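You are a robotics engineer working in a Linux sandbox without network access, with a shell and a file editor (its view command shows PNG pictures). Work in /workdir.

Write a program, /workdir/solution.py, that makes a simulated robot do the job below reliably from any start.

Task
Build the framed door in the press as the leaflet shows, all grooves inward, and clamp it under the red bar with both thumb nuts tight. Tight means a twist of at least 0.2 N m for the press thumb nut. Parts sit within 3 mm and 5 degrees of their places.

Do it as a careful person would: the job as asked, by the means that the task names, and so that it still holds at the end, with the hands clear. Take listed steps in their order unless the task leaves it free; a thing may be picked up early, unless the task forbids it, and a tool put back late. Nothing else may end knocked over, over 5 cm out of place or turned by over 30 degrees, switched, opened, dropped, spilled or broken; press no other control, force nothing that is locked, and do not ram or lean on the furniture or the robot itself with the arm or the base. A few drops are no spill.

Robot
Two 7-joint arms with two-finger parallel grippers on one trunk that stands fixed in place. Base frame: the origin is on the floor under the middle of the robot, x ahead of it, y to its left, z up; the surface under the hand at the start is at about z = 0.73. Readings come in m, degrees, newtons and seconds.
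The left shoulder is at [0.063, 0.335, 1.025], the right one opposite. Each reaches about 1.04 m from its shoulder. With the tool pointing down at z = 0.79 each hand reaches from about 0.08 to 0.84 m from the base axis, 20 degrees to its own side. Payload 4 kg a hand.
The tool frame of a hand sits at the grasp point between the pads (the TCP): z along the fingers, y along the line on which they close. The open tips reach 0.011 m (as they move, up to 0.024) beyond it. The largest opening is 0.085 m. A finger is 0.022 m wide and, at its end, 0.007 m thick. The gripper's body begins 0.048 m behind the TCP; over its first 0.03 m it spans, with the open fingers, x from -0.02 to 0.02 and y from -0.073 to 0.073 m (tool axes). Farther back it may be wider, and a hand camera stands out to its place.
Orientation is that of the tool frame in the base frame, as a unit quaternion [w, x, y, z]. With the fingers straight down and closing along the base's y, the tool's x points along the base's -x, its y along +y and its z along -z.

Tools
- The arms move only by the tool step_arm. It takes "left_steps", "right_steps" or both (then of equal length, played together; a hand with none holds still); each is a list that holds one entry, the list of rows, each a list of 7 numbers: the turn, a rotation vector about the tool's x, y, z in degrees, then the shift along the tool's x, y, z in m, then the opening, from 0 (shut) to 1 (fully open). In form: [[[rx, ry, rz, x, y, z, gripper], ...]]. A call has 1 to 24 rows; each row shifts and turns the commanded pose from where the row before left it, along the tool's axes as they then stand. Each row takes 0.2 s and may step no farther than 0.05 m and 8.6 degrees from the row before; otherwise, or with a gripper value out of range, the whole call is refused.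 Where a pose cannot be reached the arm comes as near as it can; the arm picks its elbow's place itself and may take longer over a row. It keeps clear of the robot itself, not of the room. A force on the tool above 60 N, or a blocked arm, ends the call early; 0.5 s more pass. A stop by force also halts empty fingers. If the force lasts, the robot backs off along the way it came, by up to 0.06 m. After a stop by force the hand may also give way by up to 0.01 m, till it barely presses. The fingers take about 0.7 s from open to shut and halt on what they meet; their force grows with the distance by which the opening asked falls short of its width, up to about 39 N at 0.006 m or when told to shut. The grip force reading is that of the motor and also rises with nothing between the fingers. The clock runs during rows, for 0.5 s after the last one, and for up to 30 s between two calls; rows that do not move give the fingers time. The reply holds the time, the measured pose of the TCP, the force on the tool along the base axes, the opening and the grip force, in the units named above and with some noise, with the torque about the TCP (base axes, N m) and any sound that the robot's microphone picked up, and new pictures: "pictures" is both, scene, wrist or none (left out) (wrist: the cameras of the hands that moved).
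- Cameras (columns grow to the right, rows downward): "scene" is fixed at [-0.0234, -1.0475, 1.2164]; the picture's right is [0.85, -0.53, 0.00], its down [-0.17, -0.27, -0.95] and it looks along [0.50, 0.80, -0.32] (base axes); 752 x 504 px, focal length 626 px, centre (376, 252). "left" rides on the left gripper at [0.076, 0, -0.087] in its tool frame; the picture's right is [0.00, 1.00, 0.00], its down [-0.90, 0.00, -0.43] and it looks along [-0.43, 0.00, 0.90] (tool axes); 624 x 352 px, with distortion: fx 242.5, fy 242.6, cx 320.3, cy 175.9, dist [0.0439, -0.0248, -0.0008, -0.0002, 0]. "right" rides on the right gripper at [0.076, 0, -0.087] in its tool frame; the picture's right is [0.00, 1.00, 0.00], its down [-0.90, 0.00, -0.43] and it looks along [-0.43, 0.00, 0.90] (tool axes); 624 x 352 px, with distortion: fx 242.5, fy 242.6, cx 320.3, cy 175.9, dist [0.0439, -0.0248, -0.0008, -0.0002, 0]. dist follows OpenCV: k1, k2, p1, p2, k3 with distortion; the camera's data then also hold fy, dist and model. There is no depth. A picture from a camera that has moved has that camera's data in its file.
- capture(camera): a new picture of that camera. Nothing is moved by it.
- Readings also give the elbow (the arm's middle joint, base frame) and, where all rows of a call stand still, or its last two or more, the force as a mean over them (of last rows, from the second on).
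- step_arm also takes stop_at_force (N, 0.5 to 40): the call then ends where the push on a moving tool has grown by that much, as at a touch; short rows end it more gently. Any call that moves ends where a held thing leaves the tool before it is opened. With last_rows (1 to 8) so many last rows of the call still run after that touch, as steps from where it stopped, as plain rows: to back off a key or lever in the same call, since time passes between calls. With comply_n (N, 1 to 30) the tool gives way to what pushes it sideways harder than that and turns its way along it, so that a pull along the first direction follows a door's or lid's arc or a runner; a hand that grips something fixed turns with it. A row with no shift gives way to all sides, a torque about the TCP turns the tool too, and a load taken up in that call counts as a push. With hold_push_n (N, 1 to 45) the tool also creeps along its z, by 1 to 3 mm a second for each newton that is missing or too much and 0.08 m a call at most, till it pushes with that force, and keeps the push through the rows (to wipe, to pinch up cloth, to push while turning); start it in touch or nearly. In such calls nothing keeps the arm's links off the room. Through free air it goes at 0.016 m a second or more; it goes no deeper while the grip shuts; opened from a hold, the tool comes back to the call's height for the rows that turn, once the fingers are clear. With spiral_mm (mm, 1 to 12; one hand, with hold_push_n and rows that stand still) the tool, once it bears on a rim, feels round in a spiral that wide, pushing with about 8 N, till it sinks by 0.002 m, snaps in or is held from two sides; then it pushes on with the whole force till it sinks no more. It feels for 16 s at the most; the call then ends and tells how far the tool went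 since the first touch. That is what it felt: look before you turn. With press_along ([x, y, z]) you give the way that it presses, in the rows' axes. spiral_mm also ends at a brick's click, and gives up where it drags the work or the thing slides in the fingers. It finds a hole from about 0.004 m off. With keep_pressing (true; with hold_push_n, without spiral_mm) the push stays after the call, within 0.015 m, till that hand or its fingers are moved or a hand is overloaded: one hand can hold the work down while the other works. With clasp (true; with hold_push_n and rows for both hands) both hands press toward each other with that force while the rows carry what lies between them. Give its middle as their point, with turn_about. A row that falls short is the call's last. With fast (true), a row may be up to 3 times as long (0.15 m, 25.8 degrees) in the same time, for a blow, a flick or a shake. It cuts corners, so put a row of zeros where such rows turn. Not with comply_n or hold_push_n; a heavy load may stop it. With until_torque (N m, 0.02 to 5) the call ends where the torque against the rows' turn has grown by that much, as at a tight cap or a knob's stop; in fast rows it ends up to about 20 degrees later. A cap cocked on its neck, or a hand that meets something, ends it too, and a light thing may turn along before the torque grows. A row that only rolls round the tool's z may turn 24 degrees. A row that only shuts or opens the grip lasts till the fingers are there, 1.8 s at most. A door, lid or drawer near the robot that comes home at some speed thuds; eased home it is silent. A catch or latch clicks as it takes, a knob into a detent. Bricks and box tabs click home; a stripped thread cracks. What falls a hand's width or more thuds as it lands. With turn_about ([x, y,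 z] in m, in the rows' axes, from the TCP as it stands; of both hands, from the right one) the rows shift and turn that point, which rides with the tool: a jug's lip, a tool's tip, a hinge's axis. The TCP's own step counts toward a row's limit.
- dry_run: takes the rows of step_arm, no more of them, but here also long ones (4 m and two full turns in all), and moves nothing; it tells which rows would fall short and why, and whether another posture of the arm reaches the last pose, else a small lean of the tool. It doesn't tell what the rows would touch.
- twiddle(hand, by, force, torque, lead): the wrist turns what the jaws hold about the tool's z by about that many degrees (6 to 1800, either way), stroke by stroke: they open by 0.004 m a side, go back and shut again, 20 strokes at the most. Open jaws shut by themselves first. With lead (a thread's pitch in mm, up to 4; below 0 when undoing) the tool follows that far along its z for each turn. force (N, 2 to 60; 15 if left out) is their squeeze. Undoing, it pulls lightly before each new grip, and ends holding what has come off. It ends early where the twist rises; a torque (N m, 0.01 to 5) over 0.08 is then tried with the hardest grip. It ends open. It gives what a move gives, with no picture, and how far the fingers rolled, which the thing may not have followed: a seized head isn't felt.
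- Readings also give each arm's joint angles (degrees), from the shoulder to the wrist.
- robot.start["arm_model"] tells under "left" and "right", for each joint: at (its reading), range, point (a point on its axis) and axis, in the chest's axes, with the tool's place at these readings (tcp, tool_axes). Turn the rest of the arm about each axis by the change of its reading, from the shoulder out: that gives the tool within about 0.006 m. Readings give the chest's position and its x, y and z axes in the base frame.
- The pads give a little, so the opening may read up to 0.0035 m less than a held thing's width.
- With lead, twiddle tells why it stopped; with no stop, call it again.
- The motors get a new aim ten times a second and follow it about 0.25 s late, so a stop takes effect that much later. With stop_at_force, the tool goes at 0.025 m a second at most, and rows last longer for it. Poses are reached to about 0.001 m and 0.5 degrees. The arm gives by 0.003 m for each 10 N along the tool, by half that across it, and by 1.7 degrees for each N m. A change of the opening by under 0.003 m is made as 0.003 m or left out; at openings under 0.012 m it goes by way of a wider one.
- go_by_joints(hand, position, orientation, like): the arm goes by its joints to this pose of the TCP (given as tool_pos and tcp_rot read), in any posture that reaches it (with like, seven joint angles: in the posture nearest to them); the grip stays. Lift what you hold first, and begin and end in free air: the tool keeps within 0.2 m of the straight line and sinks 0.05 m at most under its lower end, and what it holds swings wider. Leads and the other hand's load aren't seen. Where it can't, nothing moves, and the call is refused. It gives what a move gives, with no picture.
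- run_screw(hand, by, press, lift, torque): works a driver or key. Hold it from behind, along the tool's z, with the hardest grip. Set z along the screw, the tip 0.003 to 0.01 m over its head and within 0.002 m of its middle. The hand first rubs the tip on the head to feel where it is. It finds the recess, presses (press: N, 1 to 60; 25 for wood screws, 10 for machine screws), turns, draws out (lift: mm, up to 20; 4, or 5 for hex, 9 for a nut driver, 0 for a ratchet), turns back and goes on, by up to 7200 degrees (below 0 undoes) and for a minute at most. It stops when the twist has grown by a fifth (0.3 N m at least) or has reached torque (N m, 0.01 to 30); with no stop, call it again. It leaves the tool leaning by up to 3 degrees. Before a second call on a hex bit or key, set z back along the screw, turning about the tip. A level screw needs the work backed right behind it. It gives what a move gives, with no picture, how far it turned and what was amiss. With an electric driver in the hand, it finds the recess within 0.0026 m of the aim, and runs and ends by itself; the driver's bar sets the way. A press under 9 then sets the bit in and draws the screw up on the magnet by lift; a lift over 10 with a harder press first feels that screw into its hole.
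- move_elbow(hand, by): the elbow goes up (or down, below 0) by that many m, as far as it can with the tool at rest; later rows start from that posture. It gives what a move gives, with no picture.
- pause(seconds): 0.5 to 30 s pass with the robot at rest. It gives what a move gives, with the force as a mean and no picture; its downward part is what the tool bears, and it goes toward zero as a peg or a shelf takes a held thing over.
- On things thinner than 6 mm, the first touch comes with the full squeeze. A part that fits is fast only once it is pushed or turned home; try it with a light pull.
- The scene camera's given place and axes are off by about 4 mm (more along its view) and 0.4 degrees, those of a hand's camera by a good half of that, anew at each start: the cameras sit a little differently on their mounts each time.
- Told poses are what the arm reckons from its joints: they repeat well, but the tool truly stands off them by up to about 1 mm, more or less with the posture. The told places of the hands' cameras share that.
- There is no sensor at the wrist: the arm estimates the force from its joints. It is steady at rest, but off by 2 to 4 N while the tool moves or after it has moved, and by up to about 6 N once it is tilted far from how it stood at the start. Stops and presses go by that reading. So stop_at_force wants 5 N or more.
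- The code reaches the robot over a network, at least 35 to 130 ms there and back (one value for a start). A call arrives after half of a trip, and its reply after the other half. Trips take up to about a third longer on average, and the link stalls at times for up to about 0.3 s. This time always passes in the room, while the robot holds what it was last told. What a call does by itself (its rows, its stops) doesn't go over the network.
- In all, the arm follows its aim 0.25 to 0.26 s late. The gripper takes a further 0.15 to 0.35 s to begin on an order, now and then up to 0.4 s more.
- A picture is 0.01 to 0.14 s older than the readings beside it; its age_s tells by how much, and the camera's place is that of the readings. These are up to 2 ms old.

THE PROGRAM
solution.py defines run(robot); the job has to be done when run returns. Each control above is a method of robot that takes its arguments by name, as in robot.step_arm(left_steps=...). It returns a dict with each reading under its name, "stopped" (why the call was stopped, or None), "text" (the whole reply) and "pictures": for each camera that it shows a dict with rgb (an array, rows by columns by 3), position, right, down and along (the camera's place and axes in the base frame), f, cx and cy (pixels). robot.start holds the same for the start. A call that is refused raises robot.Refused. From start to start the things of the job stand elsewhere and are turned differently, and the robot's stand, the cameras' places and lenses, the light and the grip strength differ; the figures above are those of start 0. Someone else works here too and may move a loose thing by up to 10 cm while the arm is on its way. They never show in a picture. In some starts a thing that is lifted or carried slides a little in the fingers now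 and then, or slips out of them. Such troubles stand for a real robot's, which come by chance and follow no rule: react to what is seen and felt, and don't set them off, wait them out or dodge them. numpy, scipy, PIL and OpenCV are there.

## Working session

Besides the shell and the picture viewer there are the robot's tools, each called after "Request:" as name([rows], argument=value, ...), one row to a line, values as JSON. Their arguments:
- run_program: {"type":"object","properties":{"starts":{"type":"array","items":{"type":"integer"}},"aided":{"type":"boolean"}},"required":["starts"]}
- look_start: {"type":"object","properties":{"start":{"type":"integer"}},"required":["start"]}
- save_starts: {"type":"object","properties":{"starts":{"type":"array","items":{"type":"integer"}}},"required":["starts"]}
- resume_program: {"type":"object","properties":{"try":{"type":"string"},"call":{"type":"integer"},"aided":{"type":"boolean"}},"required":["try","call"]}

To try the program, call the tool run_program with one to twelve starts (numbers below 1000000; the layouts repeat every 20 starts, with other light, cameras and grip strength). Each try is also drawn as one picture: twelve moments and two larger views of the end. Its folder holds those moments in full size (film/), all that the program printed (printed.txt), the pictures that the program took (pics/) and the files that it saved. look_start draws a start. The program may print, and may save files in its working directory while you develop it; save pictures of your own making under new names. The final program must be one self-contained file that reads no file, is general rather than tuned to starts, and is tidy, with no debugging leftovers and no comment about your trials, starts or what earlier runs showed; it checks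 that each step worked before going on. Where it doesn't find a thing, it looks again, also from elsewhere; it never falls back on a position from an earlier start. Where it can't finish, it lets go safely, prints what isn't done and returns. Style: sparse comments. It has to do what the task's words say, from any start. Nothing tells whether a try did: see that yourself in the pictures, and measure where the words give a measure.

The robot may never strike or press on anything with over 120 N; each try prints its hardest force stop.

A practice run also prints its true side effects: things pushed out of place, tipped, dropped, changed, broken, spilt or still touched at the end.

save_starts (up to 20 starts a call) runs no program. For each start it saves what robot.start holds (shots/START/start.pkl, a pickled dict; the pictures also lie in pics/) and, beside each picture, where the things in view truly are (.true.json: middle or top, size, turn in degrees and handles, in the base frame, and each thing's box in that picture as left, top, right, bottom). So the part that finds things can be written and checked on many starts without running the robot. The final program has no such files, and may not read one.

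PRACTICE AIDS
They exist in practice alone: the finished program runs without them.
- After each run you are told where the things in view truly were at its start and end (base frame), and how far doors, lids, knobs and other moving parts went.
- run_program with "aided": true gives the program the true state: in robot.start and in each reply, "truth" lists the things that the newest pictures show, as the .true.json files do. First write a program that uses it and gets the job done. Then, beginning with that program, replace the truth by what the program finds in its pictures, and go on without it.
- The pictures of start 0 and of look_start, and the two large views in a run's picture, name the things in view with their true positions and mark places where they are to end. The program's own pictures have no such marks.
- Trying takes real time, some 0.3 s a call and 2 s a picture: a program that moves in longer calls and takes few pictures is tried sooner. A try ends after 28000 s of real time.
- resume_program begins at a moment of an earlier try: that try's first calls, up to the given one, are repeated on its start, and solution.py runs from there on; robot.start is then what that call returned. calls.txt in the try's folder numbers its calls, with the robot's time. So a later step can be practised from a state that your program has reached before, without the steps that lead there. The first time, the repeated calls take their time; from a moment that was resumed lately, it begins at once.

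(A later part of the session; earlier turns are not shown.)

```bash
cd /workdir && cat src/d_search.py src/e_space.py src/f_arm.py
```

```text
# ---------------------------------------------------------------- finding things

def hues(view):
    light = np.log(cv2.GaussianBlur(view.rgb, (0, 0), 0.8) + 8)
    return light[..., 0] - light[..., 1], light[..., 1] - light[..., 2]


def bench_hue(view, z):
    """Red and yellow cast of the green bench in this camera."""
    grid = np.stack(np.meshgrid(np.arange(0.3, 0.75, 0.005), np.arange(-0.55, 0.45, 0.005), [z]), -1).reshape(-1, 3)
    pixels = view.project(grid)
    u, v = np.round(pixels[view.shows(pixels)]).astype(int).T
    red, yellow = (h[v, u] for h in hues(view))
    warm = yellow > np.median(yellow) - 0.15
    green = warm & (red <= np.percentile(red[warm], 35))
    return np.median(red[green]), np.median(yellow[green])


def ramp(x, lo, hi):
    return np.clip((x - lo) / (hi - lo), 0, 1)


def tone_map(view, tone):
    """How well each pixel has the named colour, from 0 to 1."""
    if tone not in view.tones:
        red, yellow = (h - c for h, c in zip(hues(view), view.cast))
        match = {
            "wood": lambda: ramp(red, 0.09, 0.16) * ramp(red, 0.68, 0.58) * ramp(yellow, 0.58, 0.48) * ramp(yellow, -0.04, 0.02),
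            "dark wood": lambda: ramp(red, 0.27, 0.36) * ramp(yellow, 0.08, 0.14) * ramp(yellow, 0.62, 0.5),
            "red": lambda: ramp(red, 0.45, 0.6) * ramp(yellow, 0.3, 0.2),
            "brass": lambda: ramp(yellow, 0.3, 0.42) * ramp(yellow - red, 0.03, 0.13),
            "blue": lambda: ramp(yellow, -0.14, -0.24),
            "white": lambda: ramp(red, 0.01, 0.05) * ramp(red, 0.22, 0.16) * ramp(yellow, 0.08, 0.03) * ramp(yellow, -0.2, -0.14),
            "green": lambda: ramp(red, 0.14, 0.1) * ramp(yellow, -0.16, -0.1),
        }[tone]()
        view.tones[tone] = match.astype(np.float32)
    return view.tones[tone]


def tone_share(views, shape, pose, others=()):
    """Mean colour match of a thing's spots over the views that show them."""
    points, values = place(pose, shape.spots), []
    for view in views:
        pixels = view.project(points)
        u, v = np.round(pixels[view.shows(pixels) & ~hidden(view.pose[:3, 3], points, others)]).astype(int).T
        values += list(tone_map(view, shape.tone)[v, u])
    return np.mean(values) if values else 0.0


class Plan:
    """The views, laid onto level planes over a patch of the bench."""

    def __init__(self, views, lo, hi, cell):
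        self.views, self.cell = views, cell
        self.xs, self.ys = (np.arange(a, b, cell) for a, b in zip(lo, hi))
        self.cache = {}

    def lookups(self, z):
        key = round(z, 3)
        if key not in self.cache:
            rough = np.stack(np.meshgrid(self.xs[0] + 4 * self.cell * np.arange(len(self.xs) // 4 + 2),
                                         self.ys[0] + 4 * self.cell * np.arange(len(self.ys) // 4 + 2),
                                         [z], indexing="ij"), -1)[:, :, 0]
            fine = np.stack(np.meshgrid(np.arange(len(self.ys)) / 4, np.arange(len(self.xs)) / 4), -1)
            self.cache[key] = []
            for view in self.views:
                pixels = cv2.remap(view.project(rough).astype(np.float32), fine.astype(np.float32), None, cv2.INTER_LINEAR)
                seen = view.shows(pixels) & (view.pose[2, 3] > z + 0.04)
                if seen.any():
                    self.cache[key].append((view, pixels, seen))
        return self.cache[key]

    def mean(self, z, layer, unseen):
        total, count = unseen * 0.2, np.full((len(self.xs), len(self.ys)), 0.2, np.float32)
        for view, pixels, seen in self.lookups(z):
            total, count = total + layer(view, pixels) * seen, count + seen
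        return (total / count).astype(np.float32)

    def tone(self, z, tone, unseen=0.6):
        return self.mean(z, lambda view, pixels: cv2.remap(tone_map(view, tone), pixels, None, cv2.INTER_LINEAR), unseen)

    def edges(self, z, bins):
        """Edge strength for each direction of the edge."""
        def layer(view, pixels):
            flat = cv2.remap(cv2.GaussianBlur(np.sqrt(view.rgb + 40) * 26, (0, 0), 0.6), pixels, None, cv2.INTER_LINEAR)
            gx, gy = (cv2.Sobel(flat, cv2.CV_32F, *d, scale=1 / 8) for d in ((0, 1), (1, 0)))
            xx, xy, yy = (gx * gx).sum(2), (gx * gy).sum(2), (gy * gy).sum(2)
            power = xx + yy + 1e-6
            strength = ramp(np.sqrt(power), 2, 12)
            return np.array([strength * (0.5 + ((yy - xx) * np.cos(a) / 2 - xy * np.sin(a)) / power) ** 3
                             for a in np.arange(bins, dtype=np.float32) * 2 * np.pi / bins])
        return self.mean(z, layer, 0.25) * np.ones((bins, 1, 1), np.float32)


def candidates(views, shape, rest, lo, hi, yaws, count=4, cell=0.002, edge_z=None):
    """Likeliest poses of a thing that lies as rest does, shifted into the patch lo..hi and turned by one of yaws."""
    bins = 12
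    points, tangents = place(rest, shape.rows[:, :3]), shape.rows[:, 3:6] @ rest[:3, :3].T
    edge_z = points[:, 2].max() if edge_z is None else edge_z
    keep = np.flatnonzero((np.abs(points[:, 2] - edge_z) < 0.0008) & (np.abs(tangents[:, 2]) < 0.1))
    keep = keep[np.linspace(0, len(keep) - 1, min(len(keep), 120)).astype(int)]
    points, tangents, spots = points[keep], tangents[keep], place(rest, shape.spots)
    pad = int(np.linalg.norm(np.r_[points, spots][:, :2], axis=1).max() / cell) + 2
    plan = Plan(views, np.array(lo) - pad * cell, np.array(hi) + pad * cell, cell)
    tones = {z: plan.tone(z, shape.tone) for z in set(spots[:, 2].round(3))}
    edges = ndimage.gaussian_filter(plan.edges(edge_z, bins), (0, 0.6, 0.6))
    nx, ny = len(plan.xs) - 2 * pad, len(plan.ys) - 2 * pad
    best, best_yaw = np.zeros((nx, ny)), np.zeros((nx, ny))
    for yaw in yaws:
        spin = turn(EZ, yaw)
        cells = np.round(place(spin, spots)[:, :2] / cell).astype(int) + pad
        colour = sum(tones[z][i:i + nx, j:j + ny] for (i, j), z in zip(cells, spots[:, 2].round(3))) / len(spots)
        i, j = np.nonzero(colour > max(0.62, colour.max() - 0.3))
        cells = np.round(place(spin, points)[:, :2] / cell).astype(int) + pad
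        heading = np.round((np.degrees(np.arctan2(tangents[:, 1], tangents[:, 0])) + yaw) / 180 * bins).astype(int) % bins
        score = edges[heading, i[:, None] + cells[:, 0], j[:, None] + cells[:, 1]].mean(1) * colour[i, j] ** 2
        better = score > best[i, j]
        best[i[better], j[better]], best_yaw[i[better], j[better]] = score[better], yaw
    i, j = np.nonzero((best > 0) & (best == ndimage.maximum_filter(best, 7)))
    order = np.argsort(-best[i, j])[:count]
    return [level(plan.xs[a + pad], plan.ys[b + pad], 0, best_yaw[a, b]) @ rest for a, b in zip(i[order], j[order])]


def refine(views, shape, pose, others=(), leeway=(0.004, 0.004, 0.001, 0.01, 0.01, 4), radii=(4, 3, 2, 1.5)):
    """Edge fit of a pose; leeway is given along and about the base axes."""
    def at(x):
        return moved(shift(*pose[:3, 3]) @ twist([0, 0, 0, *x[3:]]) @ frame(pose[:3, :3]), x[:3])

    views = [v for v in views if len(visible(v, v.pose, shape, pose, others)[0]) > 8]
    if not views:
        return pose, Fit(np.zeros(6), np.array(leeway), [0], [0])
    fit = adjust(lambda x: [(v, v.pose, shape, at(x)) for v in views], leeway, radii, others)
    return at(fit.values), fit


def edge_tensor(view):
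    """Per pixel, the squares and the product of the x and y parts of an edge's normal, scaled by its strength up to 1."""
    if "edges" not in view.tones:
        light = cv2.GaussianBlur(np.sqrt(view.rgb + 40) * 26, (0, 0), 0.7)
        gx, gy = (cv2.Sobel(light, cv2.CV_32F, *d, scale=1 / 8) for d in ((1, 0), (0, 1)))
        tensor = np.stack([(gx * gx).sum(2), 2 * (gx * gy).sum(2), (gy * gy).sum(2)], -1)
        power = tensor[..., :1] + tensor[..., 2:] + 1e-6
        view.tones["edges"] = cv2.GaussianBlur(tensor * ramp(np.sqrt(power), 2, 12) / power * view.clear[..., None], (0, 0), 0.9)
    return view.tones["edges"]


def pose_scores(views, shape, poses, usual, others=()):
    """For poses near the usual one: how well the outline meets edges in the pictures while the flat faces meet none."""
    poses, score, total = np.array(poses, np.float32), np.zeros(len(poses)), 30
    for view in views:
        eye, relative = place(inv(usual), view.pose[:3, 3]), inv(view.pose).astype(np.float32) @ poses
        index, _, normals, weight = visible(view, view.pose, shape, usual, others)
        keep = np.unique(np.linspace(0, len(index) - 1, min(len(index), 110)).astype(int))
        (nx, ny), flat = normals[keep].T, shape.flat_points(eye, view.focal[0])
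        flat = flat[~hidden(view.pose[:3, 3], place(usual, flat), [*others, *view.screens], 3 / view.focal[0])]
        points = np.r_[shape.samples(eye)[index[keep], :3], flat].astype(np.float32)
        weights = np.r_[np.c_[nx * nx - 0.3, nx * ny, ny * ny - 0.3] * weight[keep, None], np.tile([-FLAT, 0, -FLAT], (len(flat), 1))]
        if len(keep):
            pixels = view.pixels(np.einsum("pij,sj->psi", relative[:, :3, :3], points) + relative[:, None, :3, 3])
            score += (cv2.remap(edge_tensor(view), pixels.astype(np.float32), None, cv2.INTER_LINEAR) * weights).sum((1, 2))
            total += len(keep)
    return score / total


FLAT = 1.0

# ---------------------------------------------------------------- free space
# A stance is the tool's (x, y, z, azimuth, lean), as downward takes them.

WRIST, UPPER_ARM, FOREARM = 0.3095, 0.4208, 0.3143
SEEN_ROOM, MARGIN = 0.025, 0.021
STANCE_SCALE = np.array([1, 1, 1, 0.004, 0.005])


def pose_of(stance):
    return downward(stance[:3], stance[3], stance[4])


def stance_of(pose, near=0.0):
    azimuth = near + wrap(np.degrees(np.arctan2(pose[0, 1], -pose[1, 1])) - near)
    outward = turn(EZ, azimuth)[:3, 0]
    return np.r_[pose[:3, 3], azimuth, np.degrees(np.arctan2(-pose[:3, 2] @ outward, -pose[2, 2]))]


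def raised(stance, by):
    return stance + np.array([0, 0, by, 0, 0])


def span(a, b):
    return np.linalg.norm((b - a) * STANCE_SCALE, axis=-1)


def between(a, b):
    return np.linspace(a, b, int(span(a, b) / 0.012) + 2)[1:]


def hand_boxes(gap):
    """Corners (lo, hi) of boxes that hold the hand, in the tool frame."""
    g, tip = gap / 2, tip_reach(gap)
    boxes = [((-0.02, -0.045, -0.1), (0.02, 0.045, -0.044)), ((-0.056, -0.018, -0.122), (-0.028, 0.018, -0.079)),
             ((0.058, -0.017, -0.118), (0.1, 0.017, -0.08)), ((0.03, -0.012, -0.127), (0.08, 0.012, -0.1)),
             ((0.03, -0.048, -0.164), (0.081, 0.048, -0.133))]
    for x, y0, y1, z0, z1 in ((0.011, g, g + 0.008, tip - 0.04, tip), (0.011, g, g + 0.014, tip - 0.04, tip - 0.006),
                              (0.015, g, g + 0.035, -0.045, tip - 0.04), (0.02, g, max(0.068, g + 0.035), -0.096, -0.034)):
        boxes += [((-x, y0, z0), (x, y1, z1)), ((-x, -y1, z0), (x, -y0, z1))]
    return np.array(boxes)


def box_distance(points, boxes):
    """Distance from each point (3 by n) to the nearest of the boxes; below 0 where it is inside."""
    x, y, z = (np.maximum(boxes[:, :1, i] - points[i], points[i] - boxes[:, 1:, i]) for i in range(3))
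    outside = np.sqrt(np.maximum(x, 0) ** 2 + np.maximum(y, 0) ** 2 + np.maximum(z, 0) ** 2)
    return (outside + np.minimum(np.maximum(np.maximum(x, y), z), 0)).min(0)


def rod_distance(points, a, b, radius):
    points, way = points - a[:, None], b - a
    off = points - way[:, None] * np.clip(way @ points / (way @ way), 0, 1)
    return np.sqrt(off[0] ** 2 + off[1] ** 2 + off[2] ** 2) - radius


def corners(boxes):
    return np.vstack([list(itertools.product(*box.T)) for box in boxes])


def skin(boxes, spacing):
    """Points over the faces of the boxes."""
    points = []
    for lo, hi in boxes:
        grid = np.stack(np.meshgrid(*(np.linspace(a, b, int((b - a) / spacing) + 2) for a, b in zip(lo, hi))), -1)
        grid = grid.reshape(-1, 3)
        points.append(grid[(np.isclose(grid, lo) | np.isclose(grid, hi)).any(1)])
    return np.vstack(points)


class Space:
    """Where one arm may go, with its fingers at gap and a load (boxes in the tool frame) between them."""

    def __init__(self, arm, clouds, floor, wall, gap, load=()):
        self.arm, self.floor, self.wall = arm, floor, wall
        points = np.vstack([np.zeros((0, 3)), *clouds])
        order = np.argsort(points[:, 2])
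        self.points = np.ascontiguousarray(points[order].T, np.float32)
        self.owners = np.r_[np.repeat(np.arange(len(clouds)), [len(c) for c in clouds])[order], len(clouds), len(clouds) + 1]
        self.boxes = np.array([*hand_boxes(gap), *load], np.float32)
        self.corners = corners(self.boxes)
        self.lo, self.hi = self.corners.min(0) - SEEN_ROOM, self.corners.max(0) + SEEN_ROOM

    def distances(self, pose):
        """How far the hand and forearm are from each point, then from the bench and the wall, up to SEEN_ROOM."""
        outer, back = place(pose, self.corners), inv(pose).astype(np.float32)
        wrist = pose[:3, 3] - WRIST * pose[:3, 2]
        elbow = wrist - FOREARM * self.arm.forearm(wrist)
        lowest = outer[:, 2].min()
        low, high = np.searchsorted(self.points[2], np.float32([lowest - SEEN_ROOM, min(wrist[2], elbow[2]) - 0.075]))
        room = np.full(self.points.shape[1] + 2, SEEN_ROOM, np.float32)
        room[high:-2] = rod_distance(self.points[:, high:], wrist, elbow, 0.05)
        room[-2:] = lowest - self.floor, self.wall - max(outer[:, 0].max(), wrist[0] + 0.05)
        x, y, z = local = back[:3, :3] @ self.points[:, low:] + back[:3, 3:]
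        near = np.flatnonzero((x > self.lo[0]) & (x < self.hi[0]) & (y > self.lo[1]) & (y < self.hi[1]) & (z < self.hi[2]))
        local = local[:, near]
        hand = np.minimum(box_distance(local, self.boxes), rod_distance(local, -0.125 * EZ, -WRIST * EZ, 0.04))
        room[low + near] = np.minimum(room[low + near], hand)
        return np.minimum(room, SEEN_ROOM)

    def clearance(self, pose):
        return float(self.distances(pose).min())

    def nearness(self, stance):
        """For each point, how near the hand is to the thing that it belongs to."""
        room = np.full(self.owners[-1] + 1, SEEN_ROOM, np.float32)
        np.minimum.at(room, self.owners, self.distances(pose_of(stance)))
        return room[self.owners]

    def route(self, start, goal, cruise=0.0):
        """Stances from start to goal, if possible at height cruise, or None. Only what is near at an end may be near."""
        ends = [(end, self.nearness(end) - 0.002, min(self.arm.ease(end), 0) - 1e-6) for end in (start, goal)]

        def free(stance):
            need, slack = MARGIN, 0
            for end, room, ease in ends:
                away = span(stance, end)
                need = np.minimum(need, room + 0.2 * max(away - 0.03, 0))
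                slack = min(slack, ease + 0.5 * max(away - 0.05, 0))
            return self.arm.ease(stance) >= slack and (self.distances(pose_of(stance)) >= need).all()

        def joined(a, b):
            stances = between(a, b)
            return all(free(s) for s in (*stances[4::6], *stances))

        def climb(rises):
            return sum(by + 3 * max(cruise - end[2] - by, 0) for end, by in zip((start, goal), rises))

        rng, cruise = np.random.default_rng(1), cruise * (np.linalg.norm((goal - start)[:2]) > 0.05)
        for a, b in sorted(itertools.product((0, 0.04, 0.09, 0.15, 0.22), repeat=2), key=climb):
            chain = [start] + [raised(end, by) for end, by in ((start, a), (goal, b)) if by] + [goal]
            if all(map(joined, chain, chain[1:])):
                return chain[1:]
        chain = explore(start, goal, free, rng)
        for _ in range(150 if chain else 0):
            i, j = sorted(rng.choice(len(chain) - 1, 2))
            a, b = (chain[k] + rng.uniform() * (chain[k + 1] - chain[k]) for k in (i, j))
            shorter = chain[:i + 1] + [a, b] + chain[j + 1:]
            if effort(shorter) < effort(chain) and joined(a, b):
                chain = shorter
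        return chain and chain[1:]


def effort(chain):
    return sum(span(a, b) + 0.01 for a, b in zip(chain, chain[1:]))


def explore(start, goal, free, rng):
    """Grows a tree of free stances from each end till they meet; returns the chain through both, or None."""
    trees = [[[start]], [[goal]]]

    def grow(tree, target, steps):
        branch = tree[np.argmin(span(np.array([b[-1] for b in tree]), target))]
        passed = list(itertools.takewhile(free, between(branch[-1], target)[:steps]))
        tree += [branch + [stance] for stance in passed[::-5][::-1]]
        return bool(passed)

    for i in range(1500):
        here, there = trees[i % 2], trees[1 - i % 2]
        target = here[rng.integers(len(here))][-1] + rng.normal(size=5) * (0.12, 0.12, 0.1, 35, 15) + (0, 0, 0.04, 0, 0)
        target[4] = np.clip(target[4], -55, 55)
        if grow(here, target, 10) and grow(there, here[-1][-1], None) and span(here[-1][-1], there[-1][-1]) < 1e-9:
            return trees[0][-1] + trees[1][-1][-2::-1]
    return None


# ---------------------------------------------------------------- an arm

FULL_GAP = 0.085


def nearest_on(poses, pose):
    """The point of a string of poses that lies nearest to pose."""
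    way = [blend(a, b, s) for a, b in zip(poses, poses[1:]) for s in np.linspace(0, 1, 21)]
    return min(way, key=lambda p: np.linalg.norm(untwist(inv(p) @ pose) * (1, 1, 1, 0.001, 0.001, 0.001)))


class Arm:
    """Moves one hand to absolute poses and keeps its latest readings."""

    def __init__(self, robot, name):
        self.robot, self.name = robot, name
        self.side = 1 if name == "left" else -1
        self.shoulder = np.add(robot.start["chest position"], robot.start["arm_model"][name]["point"][1])
        self.offset, self.camera_error = np.zeros(3), np.eye(4)
        self.opening, self.cast = FULL_GAP, (0.0, 0.0)
        self.load, self.shunned = None, []
        self.read(robot.start)
        self.aim = self.tool

    def read(self, reply):
        w, x, y, z = reply[self.name + "_tcp_rot"]
        self.tool = frame(Rotation.from_quat([x, y, z, w]).as_matrix(), reply[self.name + "_tool_pos"] + self.offset)
        self.gap, self.force = reply[self.name + "_finger_gap"], np.array(reply[self.name + "_wrist_force"])
        self.joints, self.elbow = reply[self.name + "_joint angles"], np.array(reply[self.name + "_elbow"])
        self.reply = reply
        self.stopped = reply.get("stopped") or reply.get(self.name + " hand out of reach, approached as far as the arm can")
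        picture = reply.get("pictures", {}).get(self.name)
        self.view = None
        if picture is not None:
            self.view = View(self.name, picture, self.gap)
            self.tool = frame(self.view.told[:3, :3] @ MOUNT[:3, :3].T, self.tool[:3, 3])
            self.view.tool, self.view.cast = self.tool, self.cast
            self.view.pose = self.tool @ MOUNT @ self.camera_error
        self.stance = stance_of(self.tool, self.unwound_azimuth(stance_of(self.tool)) - self.side * self.joints[6])

    def call(self, control, **arguments):
        try:
            self.read(getattr(self.robot, control)(**arguments))
        except self.robot.Refused as refusal:
            raise Trouble("the robot refused: %s" % refusal) from None

    def unwound_azimuth(self, stance):
        """The azimuth at which the last joint stands at the middle of its travel."""
        wrist = pose_of(stance)[:3] @ (0, 0, -WRIST, 1)
        return np.degrees(np.arctan2(*(wrist - self.shoulder)[1::-1])) + 180 + self.side * 165

    def unwound(self, stance):
        """The same stance with the azimuth that lies within the last joint's travel."""
        middle = self.unwound_azimuth(stance)
        return np.r_[stance[:3], middle + wrap(stance[3] - middle), stance[4]]

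    def forearm(self, wrist):
        """The way from the raised elbow to the wrist."""
        length = np.linalg.norm(wrist - self.shoulder)
        along = (wrist - self.shoulder) / length
        sag = np.arccos(np.clip((length ** 2 + FOREARM ** 2 - UPPER_ARM ** 2) / (2 * length * FOREARM), -1, 1))
        return along * np.cos(sag) - unit(EZ - along * along[2]) * np.sin(sag)

    def ease(self, stance):
        """How far (about in m) a stance is from the arm's limits; below 0 it is out of reach."""
        pose = pose_of(stance)
        wrist = pose[:3, 3] - WRIST * pose[:3, 2]
        reach = wrist - self.shoulder
        length = np.linalg.norm(reach)
        bend = np.degrees(np.arccos(np.clip(self.forearm(wrist) @ pose[:3, 2], -1, 1)))
        wound = stance[3] - np.degrees(np.arctan2(reach[1], reach[0])) - 180 - self.side * 165
        return min(length - 0.27, 0.724 - length, (112 - bend) * 0.004, (181 - abs(wound)) * 0.002, reach[0] - 0.1)

    def over(self, stance, rise):
        """The stance raised by rise, and by a little more if the arm reaches that."""
        higher = raised(stance, rise + 0.013)
        return higher if self.ease(higher) > 0 else raised(stance, rise)

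    def body(self):
        """The hand and forearm as solids."""
        hand, forearm = Shape(), Shape()
        hand.boxes = [*hand_boxes(self.gap), np.array([(-0.042, -0.042, -WRIST - 0.05), (0.042, 0.042, -0.1)])]
        wrist = place(self.tool, -WRIST * EZ)
        along = unit(self.elbow - wrist)
        across = unit(np.cross(along, EY))
        forearm.solid((-0.045, -0.045, 0), (0.045, 0.045, FOREARM + 0.05))
        return [(hand, self.tool), (forearm, frame(np.c_[across, np.cross(along, across), along], wrist))]

    def steps(self, poses):
        rows, last = [], self.aim
        for pose in poses:
            d = untwist(inv(last) @ pose)
            rows.append([*map(float, d[3:]), *map(float, d[:3]), min(self.opening / FULL_GAP, 1.0)])
            last = pose
        return {self.name + "_steps": [rows]}

    def play(self, poses, look=False, touching=False, **options):
        """One row for each pose. Returns why it stopped or fell short, or None."""
        poses = list(poses) + [poses[-1]] * (2 if look else 0)
        while poses:
            part, poses = poses[:24], poses[24:]
            travel = np.linalg.norm(untwist(inv(self.aim) @ part[-1]) * (1, 1, 1, 0.004, 0.004, 0.004))
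            self.call("step_arm", **self.steps(part), **options, pictures="wrist" if look and not poses else "none")
            miss = untwist(inv(part[-1]) @ self.tool)
            if not self.stopped:
                self.aim = part[-1]
                if not touching and np.linalg.norm(miss[:3]) < 0.004 and np.linalg.norm(miss[3:]) < 1.5:
                    self.aim = blend(self.aim, self.tool, float(np.clip(0.15 + 3 * travel, 0, 0.6)))
            elif "row's line" in self.stopped:
                self.aim = nearest_on([self.aim, *part], self.tool)
            else:
                self.aim = self.tool
            if self.load and self.gap < self.load.width - 0.003:
                name, self.load = self.load.thing.name, None
                raise Trouble("the %s slipped out of the fingers" % name)
            if self.stopped:
                return self.stopped
        return None

    def line(self, goal, step=0.02, **options):
        """Straight to a pose nearby."""
        d = untwist(inv(self.aim) @ goal)
        count = int(max(np.linalg.norm(d[:3]) / step, np.linalg.norm(d[3:]) / min(6.0, step * 600)) - 1e-6) + 1
        return self.play([blend(self.aim, goal, (i + 1) / count) for i in range(count)], **options)

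    def path(self, stances, step=0.036, degrees=7.5, pauses=1):
        poses, last = [], stance_of(self.aim, self.stance[3])
        for stance in stances:
            count = int(max(np.linalg.norm((stance - last)[:3]) / step, np.linalg.norm((stance - last)[3:]) / degrees)) + 1
            poses += [pose_of(last)] * pauses * bool(poses) + [pose_of(s) for s in np.linspace(last, stance, count + 1)[1:]]
            last = stance
        return poses

    def falls_short(self, stances):
        """The robot's own word on a string of stances: why it would fall short, or None."""
        try:
            return self.robot.dry_run(**self.steps(self.path(stances, 0.2, 35, 0)[:24])).get(self.name + " hand would fall short")
        except self.robot.Refused:
            return None

    def push(self, home, limit, beyond=0.0015):
        """Presses straight down, keeping side forces off, till the tool rests at height home or bears limit (N)."""
        start, rest, base = self.tool[:3, 3], self.force * (1, 1, 0), self.aim
        inward = unit((self.shoulder - start) * (1, 1, 0))
        sunk, last = np.zeros(3), np.inf
        for _ in range(30):
            force, z = self.force - rest, self.tool[2, 3]
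            if force[2] > limit - 2 or z < home - beyond or (z < home + 0.001 and last - z < 0.0005 and force[2] > 12):
                break
            down, last = np.clip((limit - force[2]) / 2500, 0.002, 0.006), z
            sunk += (0.6 * (start - self.tool[:3, 3]) + force / 4000) * (1, 1, 0) + down * (0.25 * inward - EZ)
            stopped = self.play([blend(self.aim, moved(base, sunk), 0.5), moved(base, sunk)], touching=True)
            trace(self, start, sunk, home)
            if stopped:
                break
        self.line(moved(base, EZ * (self.tool[2, 3] - base[2, 3])), 0.008, touching=True)

    def unwind(self, stance):
        """Goes by the joints to a stance high over the bench, in the usual posture."""
        pose = pose_of(stance)
        x, y, z, w = Rotation.from_matrix(pose[:3, :3]).as_quat()
        self.call("go_by_joints", hand=self.name, position=(pose[:3, 3] - self.offset).tolist(), orientation=[w, x, y, z],
                  like=[-30, 6, 0, 82, 0, 93, 123])
        self.aim = self.tool

    def set_gap(self, opening, **options):
        self.opening = opening
        return self.play([self.aim], **options)

    def look(self):
        self.play([self.aim], look=True, touching=True)
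        return self.view

    def twiddle(self, degrees, torque, pitch):
        """Turns what stands between the fingers. Returns how far they rolled and whether it became tight."""
        self.load = None
        self.call("twiddle", hand=self.name, by=degrees, torque=torque, lead=pitch * 1000 * np.sign(degrees))
        self.aim = self.tool
        self.opening = self.gap
        return self.reply.get("fingers rolled", 0), "torque asked for" in (self.stopped or "")
```

```bash
cd /workdir && cat src/g_bench.py src/h_plan.py src/i_steps.py
```

```text
# ---------------------------------------------------------------- the bench

WALL_BEHIND = 0.222
# Name: shape, how it rests on the bench, how many, turns to try, share of its edges that must show.
KIT = {
    "leaflet": (LEAFLET, shift(), 1, np.arange(-115, -65, 1.5), 0.5),
    "holder": (HOLDER, shift(z=HOLDER_H / 2), 1, np.arange(0, 360, 3), 0.72),
    "bar": (BAR, shift(z=BAR_H / 2), 1, np.arange(0, 180, 1), 0.72),
    "lower stile": (LOWER_STILE, shift(z=STILE_H / 2), 1, np.arange(0, 180, 1.5), 0.77),
    "upper stile": (UPPER_STILE, shift(z=STILE_H / 2), 1, np.arange(0, 180, 1.5), 0.72),
    "panel": (PANEL, shift(z=SLOT_FLOOR + PANEL_H / 2), 1, np.arange(0, 180, 1.5), 0.6),
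    "rail": (RAIL, shift(z=RAIL_H / 2), 2, np.arange(0, 360, 7.5), 0.68),
    "tenon": (TENON, shift(z=SLOT_FLOOR + TENON_H / 2), 4, np.arange(0, 180, 15), 0.6),
    "nut": (NUT, shift(z=NUT_H / 2), 2, [0], 0.62),
}


class Thing:
    def __init__(self, name, shape, pose):
        self.name, self.shape, self.pose = name, shape, pose
        self.fixed = name in ("press", "stand")
        boxes = list(shape.boxes) if shape in (PRESS, LEAFLET) else [(shape.lo, shape.hi)]
        boxes += [(a[0] - (r, r, 0.01), a[-1] + (r, r, 0.004 + 0.9 * r)) for a, r in shape.rods if shape is PRESS]
        self.skin = skin(boxes, 0.014 if shape is LEAFLET else 0.008)
        self.skins = [skin([box], 0.008) for box in boxes] if shape is PRESS else [self.skin]

    def overlaps(self, other):
        if {self.name, other.name} in ({"tenon", "holder"}, {"panel", "stand"}):
            return False
        return min(box_distance(place(inv(b.pose) @ a.pose, a.skin).T, np.array(b.shape.boxes)).min()
                   for a, b in ((self, other), (other, self))) < -0.0025


class Bench:
    """Both arms and all that is known about the things before them."""

    def __init__(self, robot):
        self.robot = robot
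        self.arms = [Arm(robot, name) for name in HANDS]
        self.things, self.press = [], None
        self.z, self.calibrated = 0.73, False

    def other(self, arm):
        return self.arms[arm is self.arms[0]]

    def loose(self, name):
        return [t for t in self.things if t.name == name and not t.fixed]

    def solids(self, *without):
        return [(t.shape, t.pose) for t in self.things if t not in without]

    def space(self, arm, gap=None, load=None, grip=None, without=(), rises=(0,)):
        """Free space for an arm; load is a thing held at grip. The other hand counts as raised by each of rises."""
        clouds = [place(t.pose, cloud) for t in self.things if t is not load and t not in without for cloud in t.skins]
        if len(rises):
            body = np.vstack([place(pose, skin([(lo - 0.012, hi + 0.012) for lo, hi in shape.boxes], 0.025))
                              for shape, pose in self.other(arm).body()])
            clouds.append(np.vstack([body + rise * EZ for rise in rises]))
        boxes = []
        if load is not None:
            size = load.shape.hi - load.shape.lo
            cuts = np.linspace(0, 1, int(size.max() / 0.03) + 2)
            axis = np.eye(3)[np.argmax(size)] * size
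            for a, b in zip(cuts, cuts[1:]):
                piece = place(grip, corners([np.array([load.shape.lo + a * axis, load.shape.hi - (1 - b) * axis])]))
                boxes.append((piece.min(0), piece.max(0)))
        wall = self.press.pose[0, 3] + WALL_BEHIND if self.press else 0.75
        return Space(arm, clouds, self.z, wall, arm.opening if gap is None else gap, boxes)

    def way(self, arm, stance):
        """A way that is free and that the arm can follow, or None."""
        hand, start = arm.load, stance_of(arm.aim, arm.stance[3])
        space = self.space(arm, hand.width, hand.thing, hand.grip) if hand else self.space(arm)
        for cruise in (0 if hand else self.z + 0.17, self.z + 0.35):
            way = space.route(start, stance, cruise)
            short = way and arm.falls_short(way)
            say('   way', arm.name, stance.round(2), short) if short or not way else 0
            if not short:
                return way
        return None

    def go(self, arm, stance, way=None, **options):
        """Takes a hand to a stance by a free way; the other hand makes room if it must."""
        way = way or self.way(arm, stance)
        if way is None and not self.other(arm).load and self.park(self.other(arm), True):
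            way = self.way(arm, stance)
        if way is None:
            arm.shunned.append(stance)
            raise Trouble("no free way for the %s hand" % arm.name)
        if arm.play(arm.path(way), **options):
            raise Trouble("the %s hand was stopped: %s" % (arm.name, arm.stopped))

    def park(self, arm, alone=False):
        """Takes a hand out to its side, if alone then without moving the other one. Returns whether it moved."""
        stance = np.array([0.36, arm.side * 0.52, self.z + 0.42, 180 + arm.side * 90, 0])
        if np.linalg.norm(arm.stance[:3] - stance[:3]) < 0.02:
            return False
        way = self.way(arm, stance)
        if way is None and not alone and self.park(self.other(arm), True):
            way = self.way(arm, stance)
        if way:
            self.go(arm, stance, way)
        elif not alone:
            if arm.stance[2] < stance[2] - 0.05:
                self.go(arm, np.r_[0.8 * arm.stance[:2] + 0.2 * stance[:2], stance[2], arm.stance[3], 0])
            arm.unwind(stance)
        return bool(way) or not alone

    def watch(self, arm, points, without=(), rises=(0,)):
        """Takes a hand to where its camera sees the points from the front."""
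        middle, options = np.mean(points, 0), []
        solids = [*self.solids(*without), *self.other(arm).body()]
        arm.opening = FULL_GAP
        space = self.space(arm, rises=rises)
        for side, slope, distance, skew in itertools.product(range(-15, 76, 15), (58, 48, 38), (0.18, 0.23, 0.29, 0.36), (0, -25, 25)):
            azimuth = 180 - arm.side * side
            eye = place(downward(middle, azimuth, slope), -distance * EZ)
            aim = downward((0, 0, 0), azimuth + skew, slope - 12)
            stance = arm.unwound(np.r_[eye - place(aim, MOUNT[:3, 3]), azimuth + skew, slope - 12])
            if arm.ease(stance) > 0.012 and space.clearance(pose_of(stance)) > 0.022:
                cost = distance * 6 + abs(side) / 70 + (58 - slope) / 50 + abs(skew) / 120
                options.append((cost + 3 * hidden(eye, points, solids).mean(), stance))
        for _, stance in sorted(options, key=lambda option: option[0])[:12]:
            way = self.way(arm, stance)
            if way:
                return self.go(arm, stance, way)

    def tour(self, arm, variant=0):
        """Pictures of this arm's half of the bench and of the press, from high up and from several sides."""
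        x, y = self.press.pose[:2, 3]
        rng, views = np.random.default_rng(variant), []
        self.park(self.other(arm))
        arm.opening = FULL_GAP
        for dx, dy, dz, spin, lean in ((-0.14, 0.24, 0.35, 0, 0), (-0.02, 0.42, 0.37, 25, 0), (-0.08, 0.16, 0.35, 90, 0),
                                       (-0.02, 0.22, 0.35, 180, -25), (-0.05, 0.0, 0.32, 180, -35), (-0.06, 0.14, 0.33, 250, 10)):
            stance = np.array([x + dx, y + arm.side * dy, self.z + dz, 180 + arm.side * spin, lean])
            if variant:
                stance += rng.uniform(-1, 1, 5) * (0.08, 0.1, 0, 0, 8)
            for _ in range(30):
                if arm.ease(stance) > 0.02:
                    break
                stance[:2] += 0.1 * ((0.42, arm.side * 0.25) - stance[:2])
            way = self.way(arm, stance)
            if way:
                self.go(arm, stance, way, look=True)
                views.append(arm.view)
        return views

    def find_press(self):
        for arm in self.arms:
            arm.cast = arm.view.cast = bench_hue(arm.view, self.z)
        views = [arm.view for arm in self.arms]
        for y in (-0.1, 0.15, -0.3, None):
            for pose in candidates(views, PRESS, shift(z=self.z + BASE_H), (0.35, -0.4), (0.8, 0.25),
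                                   np.arange(70, 110, 1.5), 2, edge_z=self.z + BASE_H + GUIDE_H):
                pose, fit = refine(views, PRESS, pose, leeway=(0.004, 0.004, 0.001, 0.01, 0.01, 3))
                if fit.share > 0.4 and fit.matched.sum() > 300:
                    self.press = Thing("press", PRESS, pose)
                    self.things.append(self.press)
                    return
            if y is not None:
                arm = self.arms[y < 0]
                self.park(self.other(arm))
                self.go(arm, np.array([0.45, y, self.z + 0.38, 180, 0]), look=True)
                views.append(arm.view)
        raise Trouble("the press is not to be seen")

    def calibrate(self, views):
        """Finds how each camera sits on its hand, and how far each hand stands off its reading."""
        def sights(x):
            pose = moved(self.press.pose @ turn(EZ, x[3]), x[:3])
            own = dict(zip(HANDS, np.split(x[4:], 2)))
            return [(v, moved(v.tool, own[v.name][6:]) @ MOUNT @ twist(own[v.name][:6]), PRESS, pose) for v in views]

        fit = adjust(sights, [0.004, 0.004, 0.001, 1] + ([0.003] * 3 + [0.3] * 3 + [0.0007] * 3) * 2, (5, 3, 2, 1.5, 1.5))
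        if fit.share < 0.55:
            raise Trouble("the cameras don't agree on the press")
        for view, view.pose, _, pose in sights(fit.values):
            pass
        self.press.pose, self.z, self.calibrated = pose, pose[2, 3] - BASE_H, True
        for arm, own in zip(self.arms, np.split(fit.values[4:], 2)):
            arm.camera_error, arm.offset = twist(own[:6]), own[6:]
            arm.tool, arm.aim = moved(arm.tool, arm.offset), moved(arm.aim, arm.offset)

    def recognise(self, name, pose, views, need):
        """The thing, if the views show one at about this pose and no other is there."""
        shape = KIT[name][0]
        leeway = (0.006, 0.006, 0.001, 0.01, 0.01, 4) if shape is LEAFLET else (0.004, 0.004, 0.0004, 0.01, 0.01, 4)
        pose, fit = refine(views, shape, pose, self.solids(), leeway)
        thing = Thing(name, shape, pose)
        thing.score = fit.share * tone_share(views, shape, pose, self.solids())
        good = fit.share > need and thing.score > 0.8 * need and fit.matched.sum() > 100
        return thing if good and not any(thing.overlaps(t) for t in self.things) else None

    def find_kit(self, views):
        """Finds all loose things anew; returns the names of those that are missing."""
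        before, missing = self.things, []
        self.things = [t for t in before if t.fixed]
        x, y = self.press.pose[:2, 3]
        for name, (shape, rest, count, yaws, need) in KIT.items():
            count -= sum(t.name == name and t.fixed for t in before)
            poses = [t.pose for t in before if t.name == name and not t.fixed]
            if count:
                depth, cell, edge_z = (0.12, 0.004, self.z) if shape is LEAFLET else (0.0, 0.002, None)
                poses += candidates(views, shape, shift(z=self.z) @ rest, (x - 0.26, y - 0.72),
                                    (x + WALL_BEHIND - depth, y + 0.72), yaws, count + 3, cell, edge_z)
            found = [t for t in (self.recognise(name, pose, views, need) for pose in poses) if t]
            for thing in sorted(found, key=lambda t: -t.score):
                if count and not any(thing.overlaps(t) for t in self.things):
                    self.things.append(thing)
                    count -= 1
            missing += [name] * count
        for panel in self.loose("panel"):
            self.things = [t for t in self.things if t.name != "stand"]
            self.things.append(Thing("stand", STAND, level(*panel.pose[:2, 3], self.z + STAND_H / 2, yaw_of(panel.pose))))
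        return missing

    def survey(self):
        """Looks over the whole bench, again and from elsewhere while something is missing."""
        views = []
        for variant in range(3):
            arms = sorted(self.arms, key=lambda a: -abs(a.stance[1] - a.side * 0.52))
            fresh = [view for arm in arms for view in self.tour(arm, variant)]
            if not self.calibrated:
                self.calibrate(fresh)
            views = views + fresh if variant > 1 else fresh
            missing = self.find_kit(views)
            surveyed(self, views, missing)
            if not missing:
                break

    def shifted(self, view):
        """A loose thing that the view doesn't show where it was last seen, or None."""
        for thing in self.things:
            spots, others = place(thing.pose, thing.shape.spots), [*self.solids(thing), *view.screens]
            shown = view.shows(view.project(spots)) & ~hidden(view.pose[:3, 3], spots, others)
            near = np.linalg.norm(thing.pose[:3, 3] - view.pose[:3, 3]) < 0.16 + 2 * np.linalg.norm(thing.shape.hi)
            if not thing.fixed and near and shown.mean() > 0.5 and tone_share([view], thing.shape, thing.pose, others) < 0.3:
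                return thing
        return None


# ---------------------------------------------------------------- choosing a grip

# Name: how deep the pads may take it, how far from its middle, how far it must rise to come free.
HOLDS = {
    "lower stile": ((0.032,), (0, -0.02, 0.02), 0.04),
    "upper stile": ((0.032,), (0, -0.02, 0.02), 0.04),
    "tenon": ((0.015, 0.0115), (0,), 0.035),
    "rail": ((0.03, 0.02), (0, -0.008, 0.008), 0.03),
    "panel": ((0.028,), (0,), 0.04),
    "bar": ((0.018, 0.013, 0.009), (0, -0.02, 0.02), 0.03),
    "nut": ((0.013,), (0,), 0.03),
}
SPARE, RELEASE, WIDEST = 0.011, 0.008, 0.06
ANY_LEAN = range(-49, 50, 4)


def up_axis(pose):
    return int(np.argmax(np.abs(pose[2, :3])))


def width_in(shape, grip):
    return float((shape.hi - shape.lo)[np.argmax(np.abs(grip[1, :3]))])


def grips(thing, rest, across, leans):
    """Ways to hold a thing that rests so, with the fingers closing along its axis across: (cost, pose in the tool frame)."""
    size, up = thing.shape.hi - thing.shape.lo, up_axis(rest)
    along = 3 - up - across
    depths, offsets, _ = HOLDS[thing.name]
    if up != 2:
        depths, offsets = [min(size[up] - 0.0035, 0.03)], min(size[along] / 4, 0.02) * np.array([0, -1, 1])
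    over = level(*rest[:3, 3], np.degrees(np.arctan2(rest[1, along], rest[0, along])))
    body = hand_boxes(0)[:5]
    for depth, offset, side, lean in itertools.product(depths, offsets, (0, 180), leans):
        slant = np.radians(lean)
        tip = over @ shift(offset, 0, size[up] / 2 - depth + 0.011 * abs(np.sin(slant))) @ turn(EZ, side)
        grip = inv(tip @ downward((-0.35 * depth * np.tan(slant), 0, 0), 0, lean) @ shift(z=-tip_reach(size[across]))) @ rest
        if box_distance(place(grip, thing.skin[::3]).T, body).min() > 0.004:
            yield abs(lean - 3) / 50 + abs(offset) * 10 + (depths[0] - depth) * 40 + 0.3 * (across != 1), grip


class Station:
    """Rates the grips with which one arm could take or leave a part."""

    def __init__(self, bench, arm, thing, rise, spare):
        self.bench, self.arm, self.thing, self.rise, self.spare = bench, arm, thing, rise, spare
        self.known, self.spaces = {}, {}

    def cost(self, rating, tool, width):
        key = rating.__name__, tool.tobytes()
            self.known[key] = rating(self.arm.unwound(stance_of(tool)), width)

    def reach(self, stance, _):
        ease = min(self.arm.ease(stance), self.arm.ease(raised(stance, self.rise)))
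        failures = sum(span(stance, other) < 0.1 for other in self.arm.shunned)
        return np.inf if ease < 0.001 or abs(stance[4]) > 55 else 0.7 * max(1 - ease / 0.03, 0) + 1.5 * failures

    def room(self, stance, width):
        room, wide = 1.0, width + self.spare
        for gap, height in ((wide, 0), (width, 0), (wide, self.rise / 2), (wide, self.rise)):
            if gap not in self.spaces:
                self.spaces[gap] = self.bench.space(self.arm, gap, without=[self.thing], rises=())
            room = min(room, self.spaces[gap].clearance(pose_of(raised(stance, height))))
            if room < 0.003:
                return np.inf
        return max(1 - room / 0.012, 0)


class Move:
    """One arm takes a thing that stands at start, with grip, and leaves it at goal."""

    def __init__(self, cost, stations, thing, start, grip, goal):
        self.arm, self.thing, self.start, self.grip, self.goal = stations[0].arm, thing, start, grip, goal
        self.ends = list(zip(stations, (start @ inv(grip), goal @ inv(grip))))
        self.cost, self.checked, self.width = cost, False, width_in(thing.shape, grip)
        self.add("reach")

    def add(self, rating):
        for station, tool in self.ends:
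            self.cost += station.cost(getattr(station, rating), tool, self.width) if self.cost < np.inf else 0

    def __lt__(self, other):
        return self.cost < other.cost


def likenesses(shape, pose):
    """The poses in which a part looks and fits the same."""
    turns = {RAIL: [0], NUT: range(0, 360, 20)}.get(shape, [0, 180])
    return [pose @ turn(EZ, angle) for angle in turns]


def all_moves(stations, thing, start, goal, leans, axes=(1,)):
    """Ways to bring the thing from start to goal; stations holds each arm's pair for taking and leaving."""
    size = thing.shape.hi - thing.shape.lo
    starts = likenesses(thing.shape, start)[:9] if thing.shape is NUT and up_axis(start) == 2 else [start]
    lower = min(start, goal, key=lambda pose: size[up_axis(pose)])
    holds = [hold for across in axes if size[across] < WIDEST and across not in (up_axis(start), up_axis(goal))
             for hold in grips(thing, lower, across, leans)]
    return [Move(cost, pair, thing, origin, grip, end) for pair, (cost, grip), origin, end
            in itertools.product(stations, holds, starts, likenesses(thing.shape, goal))]


def best_first(moves, limit=np.inf):
    """Those of the moves that have room, cheapest first."""
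    heapq.heapify(moves)
    while moves and moves[0].cost < limit:
        move = heapq.heappop(moves)
        if move.checked:
            yield move
        else:
            move.add("room")
            move.checked = True
            heapq.heappush(moves, move)


def direct_moves(bench, things, goal, entry, leans):
    moves = []
    leaving = [Station(bench, arm, things[0], entry + 0.012, RELEASE) for arm in bench.arms]
    for thing in things:
        taking = [Station(bench, arm, thing, HOLDS[thing.name][2] + 0.015, SPARE) for arm in bench.arms]
        moves += all_moves(list(zip(taking, leaving)), thing, thing.pose, goal, leans)
    return best_first(moves)


def pressing_pose(bench, thing, point, rise):
    """The arm and tool pose that put the lowest edge of the shut finger tips on a point of the thing."""
    options = []
    for arm in bench.arms:
        station = Station(bench, arm, thing, rise, 0)
        for side, lean in itertools.product((0, 180), (a for a in ANY_LEAN if abs(a) > 6)):
            tool = downward(point, yaw_of(thing.pose) + side, lean) @ shift(-0.0105 * np.sign(lean), 0, -tip_reach(0))
            cost = abs(lean) / 50 + station.cost(station.reach, tool, 0) + station.cost(station.room, tool, 0)
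            options.append((cost + 0.3 * (np.linalg.norm(arm.tool[:3, 3] - point) > 0.12), arm, tool))
    cost, arm, tool = min(options, key=lambda option: option[0])
    if cost == np.inf:
        raise Trouble("no hand can press on the %s" % thing.name)
    return arm, tool


def free_spots(bench, thing):
    """Places on the bare bench with room all round, the handiest first."""
    x, y = bench.press.pose[:2, 3]
    points = np.vstack([place(t.pose, t.skin) for t in bench.things if t is not thing])
    radius = np.hypot(*thing.shape.hi[:2])
    spots = np.array(list(itertools.product(np.arange(x - 0.21 + radius, x + 0.15, 0.02), np.arange(y - 0.45, y + 0.55, 0.02))))
    room = cKDTree(points[:, :2]).query(spots)[0] - radius
    cost = np.where(room > 0.02, np.hypot(spots[:, 0] - 0.42, spots[:, 1]) - 5 * np.minimum(room, 0.05), np.inf)
    while cost.min() < np.inf:
        spot = spots[cost.argmin()]
        cost[np.linalg.norm(spots - spot, axis=1) < 0.07] = np.inf
        yield spot


def detours(bench, things, goal, entry, leans):
    """Moves to spots on the bench from which the goal can be reached, cheapest first."""
    found = []
    for thing in things:
        rise = HOLDS[thing.name][2] + 0.015
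        first = [(Station(bench, arm, thing, rise, SPARE), Station(bench, arm, thing, rise, RELEASE)) for arm in bench.arms]
        second = [(taking, Station(bench, taking.arm, thing, entry + 0.012, RELEASE)) for taking, _ in first]
        yaws = [0] if thing.shape is NUT else range(0, 360 if thing.shape is RAIL else 180, 45)
        for spot, yaw in itertools.product(itertools.islice(free_spots(bench, thing), 6), yaws):
            between, limit = level(*spot, bench.z - thing.shape.lo[2], yaw), min([m.cost for m in found], default=9) + 0.3
            for onward in itertools.islice(best_first(all_moves(second, thing, between, goal, leans[::2]), limit), 1):
                for move in itertools.islice(best_first(all_moves(first, thing, thing.pose, between, ANY_LEAN[::2], (0, 1)), limit), 1):
                    move.cost += onward.cost
                    found.append(move)
    return sorted(found)


# ---------------------------------------------------------------- the leaflet's steps

class Step:
    """A part and its home in the press's frame.

    It slides in by entry and counts as caught once it is in by bite. It is lowered to let_go, pushed with push (N)
    if it is a tight fit, and may hang on an edge at the height ledge.
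    """

    def __init__(self, label, name, u, z, entry, yaw=0, bite=0.003, let_go=-0.003, push=0, ledge=0.0):
        self.label, self.name, self.home = label, name, level(u, 0, z, yaw)
        self.entry, self.bite, self.let_go, self.push, self.ledge = entry, bite, let_go, push, ledge
        self.leans = [0] if name == "nut" else ANY_LEAN
        self.pace = 0.0015 if let_go > 0 else 0.003


DOOR_H, ENDS = 2 * STILE_H + RAIL_H, (("right", -1), ("left", 1))
STEPS = [
    Step("lower stile", "lower stile", 0, STILE_H / 2, GUIDE_H, bite=0.0015, let_go=0.017),
    *(Step(f"lower {end} tenon", "tenon", a * MORTISE_U, STILE_H, TENON_H / 2, push=24) for end, a in ENDS),
    *(Step(f"{end} rail", "rail", a * RAIL_U, STILE_H + RAIL_H / 2, TENON_H / 2, 90 + 90 * a, push=24) for end, a in ENDS),
    Step("panel", "panel", 0, STILE_H - PANEL_SUNK + PANEL_H / 2, RAIL_H + PANEL_SUNK, bite=0.09, ledge=PANEL_SUNK),
    *(Step(f"upper {end} tenon", "tenon", a * MORTISE_U, STILE_H + RAIL_H, TENON_H / 2, push=24) for end, a in ENDS),
    Step("upper stile", "upper stile", 0, DOOR_H - STILE_H / 2, TENON_H / 2, ledge=PANEL_H - PANEL_SUNK - RAIL_H),
    Step("red bar", "bar", 0, DOOR_H + BAR_H / 2, STUD_H - DOOR_H, bite=0.01),
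    *(Step(f"{end} nut", "nut", a * POST_U, DOOR_H + BAR_H + NUT_H / 2, STUD_H - DOOR_H - BAR_H) for end, a in ENDS),
]
```

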